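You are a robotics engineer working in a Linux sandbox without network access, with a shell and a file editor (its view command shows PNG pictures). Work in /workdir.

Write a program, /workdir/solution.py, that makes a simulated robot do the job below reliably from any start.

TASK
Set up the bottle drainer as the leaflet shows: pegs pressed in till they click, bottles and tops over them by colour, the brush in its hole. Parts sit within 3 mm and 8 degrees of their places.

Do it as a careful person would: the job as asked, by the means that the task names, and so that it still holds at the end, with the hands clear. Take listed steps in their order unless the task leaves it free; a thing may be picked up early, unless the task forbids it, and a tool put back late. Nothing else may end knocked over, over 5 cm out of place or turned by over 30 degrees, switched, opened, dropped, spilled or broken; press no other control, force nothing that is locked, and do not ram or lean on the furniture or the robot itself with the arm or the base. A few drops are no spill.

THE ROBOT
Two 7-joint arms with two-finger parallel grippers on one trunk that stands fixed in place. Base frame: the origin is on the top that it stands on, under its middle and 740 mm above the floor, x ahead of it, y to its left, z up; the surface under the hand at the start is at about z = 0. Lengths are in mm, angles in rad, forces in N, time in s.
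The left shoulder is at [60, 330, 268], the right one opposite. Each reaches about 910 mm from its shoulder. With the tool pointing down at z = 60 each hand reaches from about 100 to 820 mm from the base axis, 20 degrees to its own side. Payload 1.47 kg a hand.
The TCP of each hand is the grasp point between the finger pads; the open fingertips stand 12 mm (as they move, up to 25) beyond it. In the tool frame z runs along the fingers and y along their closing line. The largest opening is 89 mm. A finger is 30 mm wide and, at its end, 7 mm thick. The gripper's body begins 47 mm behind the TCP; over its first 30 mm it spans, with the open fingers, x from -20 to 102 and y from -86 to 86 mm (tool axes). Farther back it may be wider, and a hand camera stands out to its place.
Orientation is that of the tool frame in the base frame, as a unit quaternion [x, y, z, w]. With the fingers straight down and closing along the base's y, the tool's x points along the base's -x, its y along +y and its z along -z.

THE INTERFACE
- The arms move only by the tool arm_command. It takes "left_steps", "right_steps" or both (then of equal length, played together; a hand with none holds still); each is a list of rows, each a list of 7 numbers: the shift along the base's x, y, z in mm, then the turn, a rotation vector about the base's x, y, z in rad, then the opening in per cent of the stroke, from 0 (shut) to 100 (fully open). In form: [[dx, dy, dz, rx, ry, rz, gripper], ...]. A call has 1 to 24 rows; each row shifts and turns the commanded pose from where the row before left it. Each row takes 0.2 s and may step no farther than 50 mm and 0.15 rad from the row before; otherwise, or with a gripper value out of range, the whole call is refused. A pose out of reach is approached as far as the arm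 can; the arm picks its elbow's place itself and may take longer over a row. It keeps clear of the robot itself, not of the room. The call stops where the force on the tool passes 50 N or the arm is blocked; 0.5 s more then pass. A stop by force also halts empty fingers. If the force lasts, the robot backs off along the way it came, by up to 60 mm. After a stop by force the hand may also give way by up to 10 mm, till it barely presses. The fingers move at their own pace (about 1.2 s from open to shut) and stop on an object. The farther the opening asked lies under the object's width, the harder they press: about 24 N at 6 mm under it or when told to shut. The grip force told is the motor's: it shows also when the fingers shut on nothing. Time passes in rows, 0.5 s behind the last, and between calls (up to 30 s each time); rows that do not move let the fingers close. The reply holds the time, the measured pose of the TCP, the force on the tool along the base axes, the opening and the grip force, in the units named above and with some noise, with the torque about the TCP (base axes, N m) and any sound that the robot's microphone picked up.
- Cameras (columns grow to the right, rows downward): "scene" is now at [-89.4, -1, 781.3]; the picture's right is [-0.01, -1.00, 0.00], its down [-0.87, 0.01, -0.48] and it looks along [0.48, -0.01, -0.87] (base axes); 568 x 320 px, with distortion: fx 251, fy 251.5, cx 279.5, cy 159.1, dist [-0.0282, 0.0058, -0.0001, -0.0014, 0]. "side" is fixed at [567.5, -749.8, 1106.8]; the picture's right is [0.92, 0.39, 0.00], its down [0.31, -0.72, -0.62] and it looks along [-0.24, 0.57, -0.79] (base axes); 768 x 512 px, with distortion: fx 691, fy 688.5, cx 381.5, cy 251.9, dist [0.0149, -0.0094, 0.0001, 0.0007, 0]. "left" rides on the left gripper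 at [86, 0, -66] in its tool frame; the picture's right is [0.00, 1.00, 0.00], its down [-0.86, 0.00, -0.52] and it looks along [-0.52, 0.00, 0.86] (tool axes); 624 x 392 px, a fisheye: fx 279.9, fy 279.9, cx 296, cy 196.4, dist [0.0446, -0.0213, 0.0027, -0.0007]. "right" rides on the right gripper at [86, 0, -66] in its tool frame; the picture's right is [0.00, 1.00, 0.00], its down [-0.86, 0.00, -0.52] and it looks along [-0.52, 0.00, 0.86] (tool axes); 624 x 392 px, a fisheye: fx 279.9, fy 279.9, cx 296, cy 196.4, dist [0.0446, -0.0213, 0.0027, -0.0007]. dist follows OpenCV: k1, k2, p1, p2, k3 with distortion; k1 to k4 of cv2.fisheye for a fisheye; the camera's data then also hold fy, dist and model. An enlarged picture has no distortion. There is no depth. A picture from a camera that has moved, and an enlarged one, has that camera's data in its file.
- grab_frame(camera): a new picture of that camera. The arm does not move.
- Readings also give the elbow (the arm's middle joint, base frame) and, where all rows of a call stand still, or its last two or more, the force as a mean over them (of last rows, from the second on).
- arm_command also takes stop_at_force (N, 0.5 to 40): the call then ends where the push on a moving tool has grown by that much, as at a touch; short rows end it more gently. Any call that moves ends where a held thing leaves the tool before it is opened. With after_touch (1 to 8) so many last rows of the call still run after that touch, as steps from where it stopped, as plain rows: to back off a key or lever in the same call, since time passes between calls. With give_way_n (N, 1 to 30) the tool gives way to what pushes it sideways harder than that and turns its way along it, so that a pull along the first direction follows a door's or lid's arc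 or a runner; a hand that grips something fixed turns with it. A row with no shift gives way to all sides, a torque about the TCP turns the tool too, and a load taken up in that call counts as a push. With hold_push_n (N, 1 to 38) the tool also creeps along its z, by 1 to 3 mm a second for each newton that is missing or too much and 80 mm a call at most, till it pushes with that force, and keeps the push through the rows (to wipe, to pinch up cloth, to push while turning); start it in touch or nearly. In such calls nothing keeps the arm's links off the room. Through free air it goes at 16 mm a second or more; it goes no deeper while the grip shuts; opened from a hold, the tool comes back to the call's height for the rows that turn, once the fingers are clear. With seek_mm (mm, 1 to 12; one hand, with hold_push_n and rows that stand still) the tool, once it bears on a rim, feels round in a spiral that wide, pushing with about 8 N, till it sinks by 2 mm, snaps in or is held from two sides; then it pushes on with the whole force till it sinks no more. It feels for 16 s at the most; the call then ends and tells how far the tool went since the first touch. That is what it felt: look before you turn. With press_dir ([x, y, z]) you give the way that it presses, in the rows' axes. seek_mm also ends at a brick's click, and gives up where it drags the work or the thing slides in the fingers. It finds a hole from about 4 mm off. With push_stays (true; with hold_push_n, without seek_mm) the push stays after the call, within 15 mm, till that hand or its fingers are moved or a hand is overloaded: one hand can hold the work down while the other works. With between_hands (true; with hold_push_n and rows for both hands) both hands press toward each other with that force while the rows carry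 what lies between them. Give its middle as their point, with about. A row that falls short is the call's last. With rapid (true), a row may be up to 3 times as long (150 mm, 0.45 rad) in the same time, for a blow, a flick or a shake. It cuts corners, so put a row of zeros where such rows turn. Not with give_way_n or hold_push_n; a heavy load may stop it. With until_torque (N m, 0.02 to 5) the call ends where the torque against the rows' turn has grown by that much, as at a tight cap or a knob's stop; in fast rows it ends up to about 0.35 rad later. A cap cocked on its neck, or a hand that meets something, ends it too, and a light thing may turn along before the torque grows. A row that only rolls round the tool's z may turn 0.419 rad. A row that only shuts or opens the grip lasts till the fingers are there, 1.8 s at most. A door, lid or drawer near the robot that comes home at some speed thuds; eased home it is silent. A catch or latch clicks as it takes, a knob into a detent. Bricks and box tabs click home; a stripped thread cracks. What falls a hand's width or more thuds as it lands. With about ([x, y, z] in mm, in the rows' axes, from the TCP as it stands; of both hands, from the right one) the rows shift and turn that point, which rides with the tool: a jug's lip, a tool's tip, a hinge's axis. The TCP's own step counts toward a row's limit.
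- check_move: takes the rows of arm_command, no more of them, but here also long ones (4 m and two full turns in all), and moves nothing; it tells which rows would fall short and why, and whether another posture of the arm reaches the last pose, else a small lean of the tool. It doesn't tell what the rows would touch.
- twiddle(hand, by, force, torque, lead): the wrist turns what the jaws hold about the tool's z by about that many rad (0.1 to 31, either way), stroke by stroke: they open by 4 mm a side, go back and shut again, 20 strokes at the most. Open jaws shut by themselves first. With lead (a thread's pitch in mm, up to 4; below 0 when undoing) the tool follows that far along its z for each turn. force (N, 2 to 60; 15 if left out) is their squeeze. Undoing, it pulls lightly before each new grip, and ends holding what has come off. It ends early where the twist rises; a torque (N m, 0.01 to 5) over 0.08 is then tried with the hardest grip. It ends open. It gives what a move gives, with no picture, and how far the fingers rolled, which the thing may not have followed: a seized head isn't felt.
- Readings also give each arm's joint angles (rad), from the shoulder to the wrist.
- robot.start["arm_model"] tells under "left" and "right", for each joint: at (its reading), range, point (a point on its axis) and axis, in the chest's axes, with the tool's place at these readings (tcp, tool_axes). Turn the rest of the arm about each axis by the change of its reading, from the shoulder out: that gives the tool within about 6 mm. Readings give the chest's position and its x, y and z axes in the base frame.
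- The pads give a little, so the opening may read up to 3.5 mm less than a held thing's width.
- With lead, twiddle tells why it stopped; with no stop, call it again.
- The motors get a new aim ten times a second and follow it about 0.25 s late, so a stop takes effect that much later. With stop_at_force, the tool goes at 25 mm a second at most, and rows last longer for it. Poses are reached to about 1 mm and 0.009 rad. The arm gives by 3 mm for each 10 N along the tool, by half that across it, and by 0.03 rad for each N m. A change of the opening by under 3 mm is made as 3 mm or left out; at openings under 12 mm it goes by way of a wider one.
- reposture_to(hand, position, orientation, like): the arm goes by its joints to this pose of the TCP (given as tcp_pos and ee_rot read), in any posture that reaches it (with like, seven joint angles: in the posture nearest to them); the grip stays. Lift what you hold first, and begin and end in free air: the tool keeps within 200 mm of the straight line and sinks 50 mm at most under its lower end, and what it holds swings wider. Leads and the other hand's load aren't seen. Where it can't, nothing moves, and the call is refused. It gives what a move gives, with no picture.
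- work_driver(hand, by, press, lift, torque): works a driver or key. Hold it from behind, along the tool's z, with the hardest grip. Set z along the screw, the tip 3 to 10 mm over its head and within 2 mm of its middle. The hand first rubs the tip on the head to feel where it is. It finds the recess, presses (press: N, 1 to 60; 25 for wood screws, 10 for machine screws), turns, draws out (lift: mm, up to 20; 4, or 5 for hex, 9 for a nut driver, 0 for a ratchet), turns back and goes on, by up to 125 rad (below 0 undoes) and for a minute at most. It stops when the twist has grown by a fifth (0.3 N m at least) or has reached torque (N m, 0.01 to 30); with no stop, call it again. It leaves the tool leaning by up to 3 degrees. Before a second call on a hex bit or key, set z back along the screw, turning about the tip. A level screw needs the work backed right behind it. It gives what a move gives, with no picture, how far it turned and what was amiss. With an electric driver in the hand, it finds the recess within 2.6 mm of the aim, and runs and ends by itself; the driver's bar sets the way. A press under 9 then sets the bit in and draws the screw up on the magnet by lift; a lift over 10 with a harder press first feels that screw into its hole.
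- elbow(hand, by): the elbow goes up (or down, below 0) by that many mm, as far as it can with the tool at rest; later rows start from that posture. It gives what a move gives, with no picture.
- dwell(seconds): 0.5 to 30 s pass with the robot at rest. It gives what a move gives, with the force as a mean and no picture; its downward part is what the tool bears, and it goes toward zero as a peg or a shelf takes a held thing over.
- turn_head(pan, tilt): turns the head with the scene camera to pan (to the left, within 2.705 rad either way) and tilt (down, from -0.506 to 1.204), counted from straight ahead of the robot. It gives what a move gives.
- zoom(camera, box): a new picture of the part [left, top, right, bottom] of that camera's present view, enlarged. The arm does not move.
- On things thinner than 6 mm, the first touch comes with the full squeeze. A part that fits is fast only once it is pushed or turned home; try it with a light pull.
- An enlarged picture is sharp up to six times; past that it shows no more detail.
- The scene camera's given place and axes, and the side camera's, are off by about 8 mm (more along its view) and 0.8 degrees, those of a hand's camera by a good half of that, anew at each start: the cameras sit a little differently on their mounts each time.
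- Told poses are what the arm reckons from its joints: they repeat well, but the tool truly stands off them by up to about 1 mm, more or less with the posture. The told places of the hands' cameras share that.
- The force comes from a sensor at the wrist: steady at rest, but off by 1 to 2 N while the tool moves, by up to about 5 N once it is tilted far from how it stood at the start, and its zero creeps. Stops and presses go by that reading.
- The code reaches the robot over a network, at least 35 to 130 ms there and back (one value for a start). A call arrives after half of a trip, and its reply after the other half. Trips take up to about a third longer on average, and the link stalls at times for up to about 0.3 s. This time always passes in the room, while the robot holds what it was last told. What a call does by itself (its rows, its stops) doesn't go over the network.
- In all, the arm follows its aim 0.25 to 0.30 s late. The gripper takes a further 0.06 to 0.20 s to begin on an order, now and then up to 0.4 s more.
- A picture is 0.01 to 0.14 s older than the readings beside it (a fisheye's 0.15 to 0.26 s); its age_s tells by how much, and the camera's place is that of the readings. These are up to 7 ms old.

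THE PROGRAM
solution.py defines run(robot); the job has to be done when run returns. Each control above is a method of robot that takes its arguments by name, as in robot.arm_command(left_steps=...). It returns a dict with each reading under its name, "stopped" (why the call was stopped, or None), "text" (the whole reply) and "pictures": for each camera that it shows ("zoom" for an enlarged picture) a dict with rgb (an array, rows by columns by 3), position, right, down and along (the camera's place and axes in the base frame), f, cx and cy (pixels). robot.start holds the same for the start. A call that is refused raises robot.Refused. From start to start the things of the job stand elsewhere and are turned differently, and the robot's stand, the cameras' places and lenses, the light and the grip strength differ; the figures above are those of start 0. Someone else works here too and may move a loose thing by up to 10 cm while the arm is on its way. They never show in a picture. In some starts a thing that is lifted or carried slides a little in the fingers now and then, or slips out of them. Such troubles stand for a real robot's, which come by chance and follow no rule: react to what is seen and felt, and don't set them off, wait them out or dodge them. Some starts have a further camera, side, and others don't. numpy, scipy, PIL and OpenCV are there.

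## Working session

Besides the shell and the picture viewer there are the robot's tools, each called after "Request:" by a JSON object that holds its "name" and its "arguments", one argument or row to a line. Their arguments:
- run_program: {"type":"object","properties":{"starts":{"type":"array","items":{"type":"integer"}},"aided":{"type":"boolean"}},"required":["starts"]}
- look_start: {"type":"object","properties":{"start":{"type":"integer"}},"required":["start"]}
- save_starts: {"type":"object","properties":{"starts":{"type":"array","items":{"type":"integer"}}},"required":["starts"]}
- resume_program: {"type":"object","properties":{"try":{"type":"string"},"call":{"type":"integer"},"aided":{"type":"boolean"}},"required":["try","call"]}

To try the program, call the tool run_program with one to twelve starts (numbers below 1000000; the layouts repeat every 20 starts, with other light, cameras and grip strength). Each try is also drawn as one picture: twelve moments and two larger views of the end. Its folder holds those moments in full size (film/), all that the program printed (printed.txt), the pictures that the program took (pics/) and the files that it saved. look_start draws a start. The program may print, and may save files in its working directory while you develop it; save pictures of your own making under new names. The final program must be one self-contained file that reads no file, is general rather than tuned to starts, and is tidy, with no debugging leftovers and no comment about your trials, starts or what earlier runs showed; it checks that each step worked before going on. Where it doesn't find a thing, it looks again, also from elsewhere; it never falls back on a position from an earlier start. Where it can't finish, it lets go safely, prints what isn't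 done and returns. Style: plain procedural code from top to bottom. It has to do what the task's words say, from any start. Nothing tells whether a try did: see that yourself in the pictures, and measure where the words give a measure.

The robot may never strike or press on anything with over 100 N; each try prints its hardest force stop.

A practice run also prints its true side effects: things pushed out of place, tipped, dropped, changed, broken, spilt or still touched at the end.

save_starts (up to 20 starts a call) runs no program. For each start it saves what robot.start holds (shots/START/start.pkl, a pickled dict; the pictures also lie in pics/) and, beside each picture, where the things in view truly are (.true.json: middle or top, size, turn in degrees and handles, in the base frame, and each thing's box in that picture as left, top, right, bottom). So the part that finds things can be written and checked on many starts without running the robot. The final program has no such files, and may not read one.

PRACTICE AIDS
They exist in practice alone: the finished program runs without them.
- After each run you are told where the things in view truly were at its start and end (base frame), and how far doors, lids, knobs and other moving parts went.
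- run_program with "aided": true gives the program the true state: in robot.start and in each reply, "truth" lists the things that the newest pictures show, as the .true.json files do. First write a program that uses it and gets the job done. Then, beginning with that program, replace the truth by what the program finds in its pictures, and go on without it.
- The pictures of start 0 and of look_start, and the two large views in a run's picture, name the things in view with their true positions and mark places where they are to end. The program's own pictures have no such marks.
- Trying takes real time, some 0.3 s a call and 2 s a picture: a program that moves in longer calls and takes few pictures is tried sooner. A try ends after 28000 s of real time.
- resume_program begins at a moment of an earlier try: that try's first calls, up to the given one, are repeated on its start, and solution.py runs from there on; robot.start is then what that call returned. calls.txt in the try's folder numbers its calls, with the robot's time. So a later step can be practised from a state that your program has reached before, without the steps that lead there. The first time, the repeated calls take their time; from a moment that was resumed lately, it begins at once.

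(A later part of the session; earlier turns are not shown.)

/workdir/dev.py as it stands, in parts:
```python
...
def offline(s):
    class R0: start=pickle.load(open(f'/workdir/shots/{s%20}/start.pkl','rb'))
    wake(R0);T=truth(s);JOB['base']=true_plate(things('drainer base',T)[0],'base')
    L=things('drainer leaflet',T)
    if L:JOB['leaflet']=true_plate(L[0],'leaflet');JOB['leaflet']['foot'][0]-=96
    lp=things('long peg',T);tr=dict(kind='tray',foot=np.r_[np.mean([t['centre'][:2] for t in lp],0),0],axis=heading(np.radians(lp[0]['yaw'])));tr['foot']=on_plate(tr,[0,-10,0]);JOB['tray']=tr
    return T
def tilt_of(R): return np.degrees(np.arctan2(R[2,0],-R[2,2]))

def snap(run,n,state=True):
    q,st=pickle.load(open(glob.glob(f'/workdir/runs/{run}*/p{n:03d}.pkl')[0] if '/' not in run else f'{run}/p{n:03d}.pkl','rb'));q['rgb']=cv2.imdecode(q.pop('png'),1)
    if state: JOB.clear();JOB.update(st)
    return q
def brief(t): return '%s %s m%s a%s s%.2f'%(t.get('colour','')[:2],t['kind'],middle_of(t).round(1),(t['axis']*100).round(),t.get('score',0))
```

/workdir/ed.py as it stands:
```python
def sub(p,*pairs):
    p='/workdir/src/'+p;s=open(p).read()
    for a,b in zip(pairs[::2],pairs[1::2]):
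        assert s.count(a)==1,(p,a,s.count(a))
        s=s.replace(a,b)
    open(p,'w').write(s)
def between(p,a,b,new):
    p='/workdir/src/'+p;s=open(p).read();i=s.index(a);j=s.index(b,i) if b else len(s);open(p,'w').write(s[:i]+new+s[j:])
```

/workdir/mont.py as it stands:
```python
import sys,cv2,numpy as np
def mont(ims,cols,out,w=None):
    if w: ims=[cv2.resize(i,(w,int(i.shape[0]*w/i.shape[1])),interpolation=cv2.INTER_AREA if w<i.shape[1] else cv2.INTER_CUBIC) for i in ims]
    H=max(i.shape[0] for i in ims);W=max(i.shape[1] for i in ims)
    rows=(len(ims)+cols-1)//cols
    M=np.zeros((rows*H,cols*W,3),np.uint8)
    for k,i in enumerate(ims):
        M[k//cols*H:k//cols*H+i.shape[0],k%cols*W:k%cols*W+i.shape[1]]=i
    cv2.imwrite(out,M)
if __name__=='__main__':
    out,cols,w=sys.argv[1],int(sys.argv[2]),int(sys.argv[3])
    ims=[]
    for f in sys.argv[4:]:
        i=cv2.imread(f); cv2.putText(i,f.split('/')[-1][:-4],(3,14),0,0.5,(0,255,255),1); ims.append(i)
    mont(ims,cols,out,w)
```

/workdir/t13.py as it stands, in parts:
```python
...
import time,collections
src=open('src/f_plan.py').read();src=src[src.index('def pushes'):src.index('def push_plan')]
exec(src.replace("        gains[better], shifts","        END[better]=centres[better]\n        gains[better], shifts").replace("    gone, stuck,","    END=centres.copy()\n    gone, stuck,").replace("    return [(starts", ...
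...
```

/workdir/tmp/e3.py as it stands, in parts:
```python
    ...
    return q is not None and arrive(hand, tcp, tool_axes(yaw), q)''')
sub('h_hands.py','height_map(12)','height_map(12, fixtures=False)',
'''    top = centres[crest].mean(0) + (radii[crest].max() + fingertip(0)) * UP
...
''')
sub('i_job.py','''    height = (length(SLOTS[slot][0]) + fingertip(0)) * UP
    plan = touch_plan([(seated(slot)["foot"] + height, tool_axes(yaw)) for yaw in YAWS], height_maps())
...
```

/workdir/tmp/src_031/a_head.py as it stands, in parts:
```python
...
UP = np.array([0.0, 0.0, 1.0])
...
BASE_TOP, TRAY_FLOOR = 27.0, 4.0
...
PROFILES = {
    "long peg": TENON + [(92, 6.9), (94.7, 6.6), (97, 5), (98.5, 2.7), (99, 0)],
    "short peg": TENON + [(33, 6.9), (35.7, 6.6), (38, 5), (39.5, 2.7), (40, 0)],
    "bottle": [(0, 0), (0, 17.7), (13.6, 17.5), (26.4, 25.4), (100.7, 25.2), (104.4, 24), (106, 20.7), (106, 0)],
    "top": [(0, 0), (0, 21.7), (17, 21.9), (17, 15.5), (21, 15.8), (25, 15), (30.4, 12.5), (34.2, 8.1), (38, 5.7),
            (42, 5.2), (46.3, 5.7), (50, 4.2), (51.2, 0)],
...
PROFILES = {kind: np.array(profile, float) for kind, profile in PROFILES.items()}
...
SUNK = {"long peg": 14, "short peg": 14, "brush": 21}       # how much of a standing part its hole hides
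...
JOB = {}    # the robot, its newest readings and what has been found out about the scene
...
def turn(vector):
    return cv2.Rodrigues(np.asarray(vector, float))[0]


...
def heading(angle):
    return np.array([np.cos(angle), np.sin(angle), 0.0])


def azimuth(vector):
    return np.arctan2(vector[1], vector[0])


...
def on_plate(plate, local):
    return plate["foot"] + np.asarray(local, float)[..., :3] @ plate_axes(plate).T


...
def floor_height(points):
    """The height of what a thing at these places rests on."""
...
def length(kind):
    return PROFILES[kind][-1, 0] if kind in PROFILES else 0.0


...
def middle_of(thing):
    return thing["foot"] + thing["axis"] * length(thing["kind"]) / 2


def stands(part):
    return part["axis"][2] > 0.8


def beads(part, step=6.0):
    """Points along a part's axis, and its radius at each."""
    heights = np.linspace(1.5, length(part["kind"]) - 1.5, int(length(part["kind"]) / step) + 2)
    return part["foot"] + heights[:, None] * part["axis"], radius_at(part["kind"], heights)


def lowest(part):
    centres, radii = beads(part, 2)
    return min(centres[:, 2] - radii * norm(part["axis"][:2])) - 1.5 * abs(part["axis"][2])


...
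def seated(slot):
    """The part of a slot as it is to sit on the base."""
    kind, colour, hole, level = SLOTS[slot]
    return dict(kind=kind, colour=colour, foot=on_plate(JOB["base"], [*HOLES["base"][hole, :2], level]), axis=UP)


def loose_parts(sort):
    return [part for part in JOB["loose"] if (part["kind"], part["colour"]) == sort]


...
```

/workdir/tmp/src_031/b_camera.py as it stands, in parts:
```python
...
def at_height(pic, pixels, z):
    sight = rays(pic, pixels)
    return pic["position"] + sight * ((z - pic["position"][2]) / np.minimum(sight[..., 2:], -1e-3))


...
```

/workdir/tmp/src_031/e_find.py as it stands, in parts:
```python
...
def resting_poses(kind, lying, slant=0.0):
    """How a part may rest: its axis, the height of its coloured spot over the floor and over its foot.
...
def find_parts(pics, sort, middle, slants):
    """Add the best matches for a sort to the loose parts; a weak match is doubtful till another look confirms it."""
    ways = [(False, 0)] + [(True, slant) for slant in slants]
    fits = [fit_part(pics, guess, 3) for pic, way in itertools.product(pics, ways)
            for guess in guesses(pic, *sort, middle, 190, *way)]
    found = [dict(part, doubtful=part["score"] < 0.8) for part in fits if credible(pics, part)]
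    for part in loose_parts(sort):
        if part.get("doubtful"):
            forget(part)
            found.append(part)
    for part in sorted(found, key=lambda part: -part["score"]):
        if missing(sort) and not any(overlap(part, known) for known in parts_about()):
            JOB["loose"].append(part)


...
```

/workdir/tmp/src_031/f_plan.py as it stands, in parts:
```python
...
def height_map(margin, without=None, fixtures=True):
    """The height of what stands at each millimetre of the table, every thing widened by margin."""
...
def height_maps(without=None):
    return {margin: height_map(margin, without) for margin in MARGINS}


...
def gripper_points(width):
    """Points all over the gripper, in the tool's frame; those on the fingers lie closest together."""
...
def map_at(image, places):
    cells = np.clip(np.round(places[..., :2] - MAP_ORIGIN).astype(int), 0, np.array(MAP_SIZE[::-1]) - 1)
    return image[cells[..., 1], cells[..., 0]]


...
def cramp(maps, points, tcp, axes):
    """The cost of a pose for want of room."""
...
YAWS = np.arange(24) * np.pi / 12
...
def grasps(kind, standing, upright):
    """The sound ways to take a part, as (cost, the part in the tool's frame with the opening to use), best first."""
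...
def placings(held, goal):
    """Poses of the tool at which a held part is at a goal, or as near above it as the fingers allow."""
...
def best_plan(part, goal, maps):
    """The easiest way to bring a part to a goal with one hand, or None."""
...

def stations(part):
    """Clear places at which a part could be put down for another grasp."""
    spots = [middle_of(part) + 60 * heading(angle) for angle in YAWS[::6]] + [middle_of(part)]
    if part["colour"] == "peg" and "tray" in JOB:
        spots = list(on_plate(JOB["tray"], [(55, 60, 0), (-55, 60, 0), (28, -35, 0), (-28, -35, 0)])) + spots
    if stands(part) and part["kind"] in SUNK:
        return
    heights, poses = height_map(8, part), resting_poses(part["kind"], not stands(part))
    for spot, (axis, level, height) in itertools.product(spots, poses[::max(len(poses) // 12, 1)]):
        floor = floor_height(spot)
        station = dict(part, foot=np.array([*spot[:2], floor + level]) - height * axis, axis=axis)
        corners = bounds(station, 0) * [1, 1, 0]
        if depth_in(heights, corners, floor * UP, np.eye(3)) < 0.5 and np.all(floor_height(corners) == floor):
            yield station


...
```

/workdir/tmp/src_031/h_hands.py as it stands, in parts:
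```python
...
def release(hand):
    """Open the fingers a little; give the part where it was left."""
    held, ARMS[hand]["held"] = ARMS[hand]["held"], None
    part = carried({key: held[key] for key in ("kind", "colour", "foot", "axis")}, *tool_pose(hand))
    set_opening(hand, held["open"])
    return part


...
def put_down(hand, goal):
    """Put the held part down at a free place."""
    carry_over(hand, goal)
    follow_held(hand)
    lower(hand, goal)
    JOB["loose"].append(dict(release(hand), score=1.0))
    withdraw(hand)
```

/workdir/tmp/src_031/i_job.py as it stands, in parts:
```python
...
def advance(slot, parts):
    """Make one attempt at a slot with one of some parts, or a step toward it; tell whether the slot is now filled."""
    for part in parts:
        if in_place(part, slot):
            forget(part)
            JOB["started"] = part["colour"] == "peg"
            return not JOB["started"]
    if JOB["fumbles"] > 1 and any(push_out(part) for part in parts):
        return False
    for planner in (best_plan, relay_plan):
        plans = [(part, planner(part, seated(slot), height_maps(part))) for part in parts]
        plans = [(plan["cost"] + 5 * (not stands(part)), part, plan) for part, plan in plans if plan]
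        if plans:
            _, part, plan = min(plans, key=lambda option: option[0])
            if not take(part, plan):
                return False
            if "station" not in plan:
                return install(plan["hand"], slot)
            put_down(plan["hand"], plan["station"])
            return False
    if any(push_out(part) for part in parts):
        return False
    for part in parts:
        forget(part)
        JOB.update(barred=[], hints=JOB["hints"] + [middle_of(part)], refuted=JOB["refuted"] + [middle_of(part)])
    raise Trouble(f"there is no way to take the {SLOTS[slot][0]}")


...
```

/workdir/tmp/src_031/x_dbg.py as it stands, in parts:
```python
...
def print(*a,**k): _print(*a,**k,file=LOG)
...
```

```bash
cd /workdir && sed -i "s#'src/#'#" tmp/e.py && ./py tmp/e.py && cat > tmp/t.py <<'E'
from dev import *
import time
for k in PROFILES: print(k,resting_poses(k,True)[0],[len(grasps(k,False,u)) for u in (True,False)])
def state(run,n,s):
    offline(s);keep=dict(JOB);p=snap('runs/'+run,n);st=dict(JOB);JOB.update(keep);JOB.update(st);return p
for run,ns,s,sort,slot in (('031_start86',(426,427),86,('brush','yellow'),12),('031_start82',(139,140),82,('brush','yellow'),12),('031_start82',(95,96),82,('top','pink'),9)):
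    pics=[state(run,n,s) for n in ns];JOB['loose']=[p for p in JOB['loose'] if (p['kind'],p['colour'])!=sort]
    mid=at_height(pics[0],np.array([312.,312]),20);t=time.time()
    find_parts(pics,sort,mid,(0,0.18,-0.18,0.4,-0.4));P=loose_parts(sort);print([brief(p) for p in P],time.time()-t)
    for pl in (best_plan,relay_plan):
        r=pl(P[0],seated(slot),height_maps(P[0]));print(pl.__name__,r and (r['cost'],r['hand'],tilt_of(r['pick'][1]),tilt_of(r['place'][1]),'station' in r and brief(r['station'])),time.time()-t)
E
./py tmp/t.py
```

```text
long peg (array([1., 0., 0.]), np.float64(6.9), np.float64(59.4)) [126, 1122]
short peg (array([1., 0., 0.]), np.float64(6.9), np.float64(24.0)) [192, 1080]
bottle (array([1., 0., 0.]), np.float64(25.395144808334578), np.float64(63.599999999999994)) [84, 1095]
top (array([ 0.88,  0.  , -0.48]), np.float64(22.677888607214346), 12) [102, 861]
brush (array([1., 0., 0.]), np.float64(15.0), 45) [84, 1122]
['ye brush m[345.3  46.1  14.9] a[-99.  16.  -2.] s0.97'] 8.94803524017334
best_plan (np.float64(1.316054806006051), 'right', np.float64(65.23795309153179), np.float64(-25.828726945347796), False) 9.241095304489136
relay_plan (np.float64(6.864378104654966), 'left', np.float64(39.04036562227803), np.float64(40.10704565915762), 'ye brush m[345.3 106.1  15. ] a[ 88. -47.   0.] s0.97') 10.8656485080719
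['ye brush m[341.6 209.4  64.7] a[-30. -75.  59.] s0.95'] 8.015990972518921
best_plan (np.float64(1.1575529413521153), 'left', np.float64(-1.7971219168754013), np.float64(52.18478552136567), False) 8.619261980056763
relay_plan None 9.679374933242798
['pi top m[403.4  -8.2  16.1] a[-40.  78. -48.] s0.96'] 6.862241983413696
best_plan None 7.025057315826416
relay_plan None 20.747373580932617
```

```bash
cd /workdir && cat > tmp/e.py <<'E'
from ed import *
sub('f_plan.py','''    """Clear places, on the peg tray or near a part, at which it could be put down for another grasp."""
''','''    """Clear places, on the peg tray or near a part, at which it could be put down for another grasp.

    A lying top is more than a quarter turn from upright: it is set down aslant on its rim and rights itself.
    """
''','''    heights, (axis, level, height) = height_map(8, part), resting_poses(part["kind"], not stands(part))[0]
    middle = level + (length(part["kind"]) / 2 - height) * axis[2]
''','''    axis, level, height = resting_poses(part["kind"], not stands(part), 2.6 * (part["kind"] == "top"))[0]
    heights, middle = height_map(8, part), level + (length(part["kind"]) / 2 - height) * axis[2]
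''')
sub('h_hands.py','''    JOB["loose"].append(dict(release(hand), score=1.0))
''','''    part = dict(release(hand), score=1.0)
    if stands(part):
        part.update(foot=np.array([*part["foot"][:2], lowest(part)]), axis=UP)
    JOB["loose"].append(part)
''')
sub('e_find.py','''key=lambda part: -part["score"]):
        if missing''','''key=lambda part: 0.002 * middle_of(part)[2] * (not stands(part)) - part["score"]):
        if missing''')
E
./py tmp/e.py; ./py tmp/t.py | tail -9
```

```text
['ye brush m[345.3  46.1  14.9] a[-99.  16.  -2.] s0.97'] 8.856794357299805
best_plan (np.float64(1.316054806006051), 'right', np.float64(65.23795309153179), np.float64(-25.828726945347796), False) 9.16147494316101
relay_plan (np.float64(6.864378104654966), 'left', np.float64(39.04036562227803), np.float64(40.10704565915762), 'ye brush m[345.3 106.1  15. ] a[ 88. -47.   0.] s0.97') 10.744578123092651
['ye brush m[310.6 218.6  21.7] a[-75. -66.   1.] s0.94'] 7.403925180435181
best_plan None 7.5390846729278564
relay_plan None 8.147001504898071
['pi top m[403.4  -8.2  16.1] a[-40.  78. -48.] s0.96'] 6.461732625961304
best_plan None 6.616512060165405
relay_plan None 23.94348406791687
```

```bash
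cd /workdir && cat > tmp/t2.py <<'E'
from dev import *
import time
def state(run,n,s):
    offline(s);keep=dict(JOB);p=snap('runs/'+run,n);st=dict(JOB);JOB.update(keep);JOB.update(st);return p
for run,n,s,sort,slot in (('031_start82',141,82,('brush','yellow'),12),('031_start82',97,82,('top','pink'),9)):
    state(run,n,s);P=loose_parts(sort)[0];print(brief(P));maps=height_maps(P)
    r=best_plan(P,P,maps);print('self',r and r['cost'])
    S=list(stations(P));print(len(S))
    for st in S[:14]:
        a=best_plan(st,seated(slot),maps);b=best_plan(P,st,maps)
        print(brief(st),lowest(st).round(1),a and a['cost'],b and b['cost'])
    for up in (True,False):
        ok=[(round(c,1),round(np.degrees(np.arctan2(h['up'][0],-h['up'][2])))) for c,h in grasps(P['kind'],False,up) for tcp,ax in placings(h,P) if cramp(maps,gripper_points(round(h['open'])),tcp,ax)<99]
        print(up,len(ok),sorted(set(t for _,t in ok)), sum(1 for c,h in grasps(P['kind'],False,up) if not placings(h,P)))
E
./py tmp/t2.py
```

```text
Traceback (most recent call last):
  File "/workdir/tmp/t2.py", line 6, in <module>
    state(run,n,s);P=loose_parts(sort)[0];print(brief(P));maps=height_maps(P)
                     ~~~~~~~~~~~~~~~~~^^^
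IndexError: list index out of range
```

```bash
cd /workdir && sed -i "s/('031_start82',141,82/('031_start82',143,82/; s/    state(run,n,s);P=loose_parts(sort)\[0\]/    state(run,n,s);JOB['loose']=[p for p in JOB['loose'] if (p['kind'],p['colour'])!=sort];a=unit(np.array([-76,-64,-3.] if slot==12 else [-40,78,-48.]));P=dict(kind=sort[0],colour=sort[1],axis=a,foot=np.array([310.5,219.5,19] if slot==12 else [403.4,-8.2,16])-a*length(sort[0])\/2,score=1);JOB['loose'].append(P)/" tmp/t2.py; ./py tmp/t2.py
```

```text
ye brush m[310.5 219.5  19. ] a[-76. -64.  -3.] s1.00
self 0.7374033121408883
0
True 0 [] 0
False 270 [-40, -20, 0, 20, 40] 0
pi top m[403.4  -8.2  16. ] a[-40.  78. -48.] s1.00
self 2.056519437655134
64
pi top m[403.4 -68.2  32.5] a[  0. -44.  90.] s1.00 0.0 1.6309973520523493 None
pi top m[403.4 -68.2  32.5] a[ 22. -38.  90.] s1.00 0.0 1.8078546334936192 None
pi top m[403.4 -68.2  32.5] a[ 38. -22.  90.] s1.00 0.0 1.8354054968165812 None
pi top m[403.4 -68.2  32.5] a[44.  0. 90.] s1.00 0.0 1.890659871932136 None
pi top m[403.4 -68.2  32.5] a[38. 22. 90.] s1.00 0.0 1.8851669926539123 None
pi top m[403.4 -68.2  32.5] a[22. 38. 90.] s1.00 0.0 1.748025817195865 None
pi top m[403.4 -68.2  32.5] a[-0. 44. 90.] s1.00 0.0 1.717188492825354 None
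pi top m[403.4 -68.2  32.5] a[-22.  38.  90.] s1.00 0.0 1.5943148676489964 None
pi top m[403.4 -68.2  32.5] a[-38.  22.  90.] s1.00 0.0 1.5802086712239545 None
pi top m[403.4 -68.2  32.5] a[-44.  -0.  90.] s1.00 0.0 1.554252593502008 None
pi top m[403.4 -68.2  32.5] a[-38. -22.  90.] s1.00 0.0 1.4299842798564344 None
pi top m[403.4 -68.2  32.5] a[-22. -38.  90.] s1.00 0.0 1.4155513869795349 None
pi top m[403.4  -8.2  32.5] a[  0. -44.  90.] s1.00 0.0 1.654131689398643 None
pi top m[403.4  -8.2  32.5] a[ 22. -38.  90.] s1.00 0.0 1.8583016159673023 None
True 0 [] 0
False 148 [-20, 0, 20] 0
```

```bash
cd /workdir && cat > tmp/e.py <<'E'
from ed import *
between('f_plan.py','def stations(part):',None,'''def laid(part, spot, yaw, slant=0.0):
    """A part as it would rest with its middle over a spot, standing or lying as it does now."""
    axis, level, height = resting_poses(part["kind"], not stands(part), slant)[0]
    axis, half = turn([0, 0, yaw]) @ axis, length(part["kind"]) / 2
    middle = np.array([*spot[:2], floor_height(spot) + level + (half - height) * axis[2]])
    return dict(part, foot=middle - half * axis, axis=axis)


def stations(part):
    """Clear places, on the peg tray or near a part, at which it could be put down for another grasp."""
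    if stands(part) and part["kind"] in SUNK:
        return
    tray, spots = JOB.get("tray"), [middle_of(part) + 60 * heading(angle) for angle in YAWS[::6]] + [middle_of(part)]
    if tray:
        free = list(on_plate(tray, [(55, 60, 0), (-55, 60, 0), (28, -35, 0), (-28, -35, 0), (0, -35, 0)]))
        spots = free + spots if part["kind"] in SUNK else spots + free
    heights = height_map(PROFILES[part["kind"]][:, 1].max() + 6, part)
    for spot, yaw in itertools.product(spots, YAWS[:1] if stands(part) else YAWS[::2]):
        station = laid(part, spot, yaw + azimuth((tray or part)["axis"]))
        if np.all(map_at(heights, beads(station)[0]) == floor_height(spot)):
            yield station


def direct_plan(part, slot, maps):
    """The easiest way to bring a part to its seat, or None.

    A lying top is more than a quarter turn from upright: it is first set aslant on its rim, and rights itself.
    """
    if stands(part) or part["kind"] != "top":
        return best_plan(part, seated(slot), maps)
    station = laid(part, middle_of(part), azimuth(part["axis"]), 2.6)
    plan = best_plan(part, station, maps)
    return plan and dict(plan, station=station)


def relay_plan(part, slot, maps):
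    """The easiest way to put a part down at a station from which there is a direct way on, or None."""
    best = None
    for index, station in enumerate(stations(part) if best_plan(part, part, maps) else []):
        if best and best["onward"] < 1.5 + index / 12:
            break
        onward = direct_plan(station, slot, maps)
        plan = onward and (not best or onward["cost"] < best["onward"]) and best_plan(part, station, maps)
        if plan:
            best = dict(plan, onward=onward["cost"], station=station)
    return best
''')
sub('i_job.py','(best_plan, relay_plan)','(direct_plan, relay_plan)','planner(part, seated(slot), height_maps(part))','planner(part, slot, height_maps(part))')
E
./py tmp/e.py; sed -i 's/(best_plan,relay_plan)/(direct_plan,relay_plan)/; s/pl(P\[0\],seated(slot),/pl(P[0],slot,/' tmp/t.py; ./py tmp/t.py | tail -9
```

```text
['ye brush m[345.3  46.1  14.9] a[-99.  16.  -2.] s0.97'] 8.872419834136963
direct_plan (np.float64(1.316054806006051), 'right', np.float64(65.23795309153179), np.float64(-25.828726945347796), False) 9.160840034484863
relay_plan (np.float64(5.677007973283053), 'right', np.float64(41.173725696037216), np.float64(40.10704565915762), 'ye brush m[312.8 279.4  19. ] a[   4. -100.    0.] s0.97') 11.019264221191406
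['ye brush m[310.6 218.6  21.7] a[-75. -66.   1.] s0.94'] 7.881304740905762
direct_plan None 8.021750450134277
relay_plan (np.float64(1.1039273001370336), 'left', np.float64(-20.52392365675054), np.float64(-20.05352282957881), 'ye brush m[254.8 329.3  19. ] a[   0. -100.    0.] s0.94') 9.894654035568237
['pi top m[403.4  -8.2  16.1] a[-40.  78. -48.] s0.96'] 6.662101984024048
direct_plan None 6.823343515396118
relay_plan (np.float64(2.1362267079929467), 'right', np.float64(20.006404668806034), np.float64(20.05352282957881), 'pi top m[403.4 -68.2  16.1] a[-44. -76. -48.] s0.96') 14.575594663619995
```

```bash
cd /workdir && cat > tmp/e.py <<'E'
from ed import *
sub('f_plan.py','''        if np.all(map_at(heights, beads(station)[0]) == floor_height(spot)):''','''        if map_at(heights, beads(station)[0]).max() <= min(floor_height(spot), TRAY_FLOOR):''')
E
./py tmp/e.py; ./py tmp/t.py | tail -2; ./build.sh src/x_dbg.py
```

```text
direct_plan None 6.827635288238525
relay_plan (np.float64(2.1362267079929467), 'right', np.float64(20.006404668806034), np.float64(20.05352282957881), 'pi top m[403.4 -68.2  16.1] a[-44. -76. -48.] s0.96') 14.528581380844116
```

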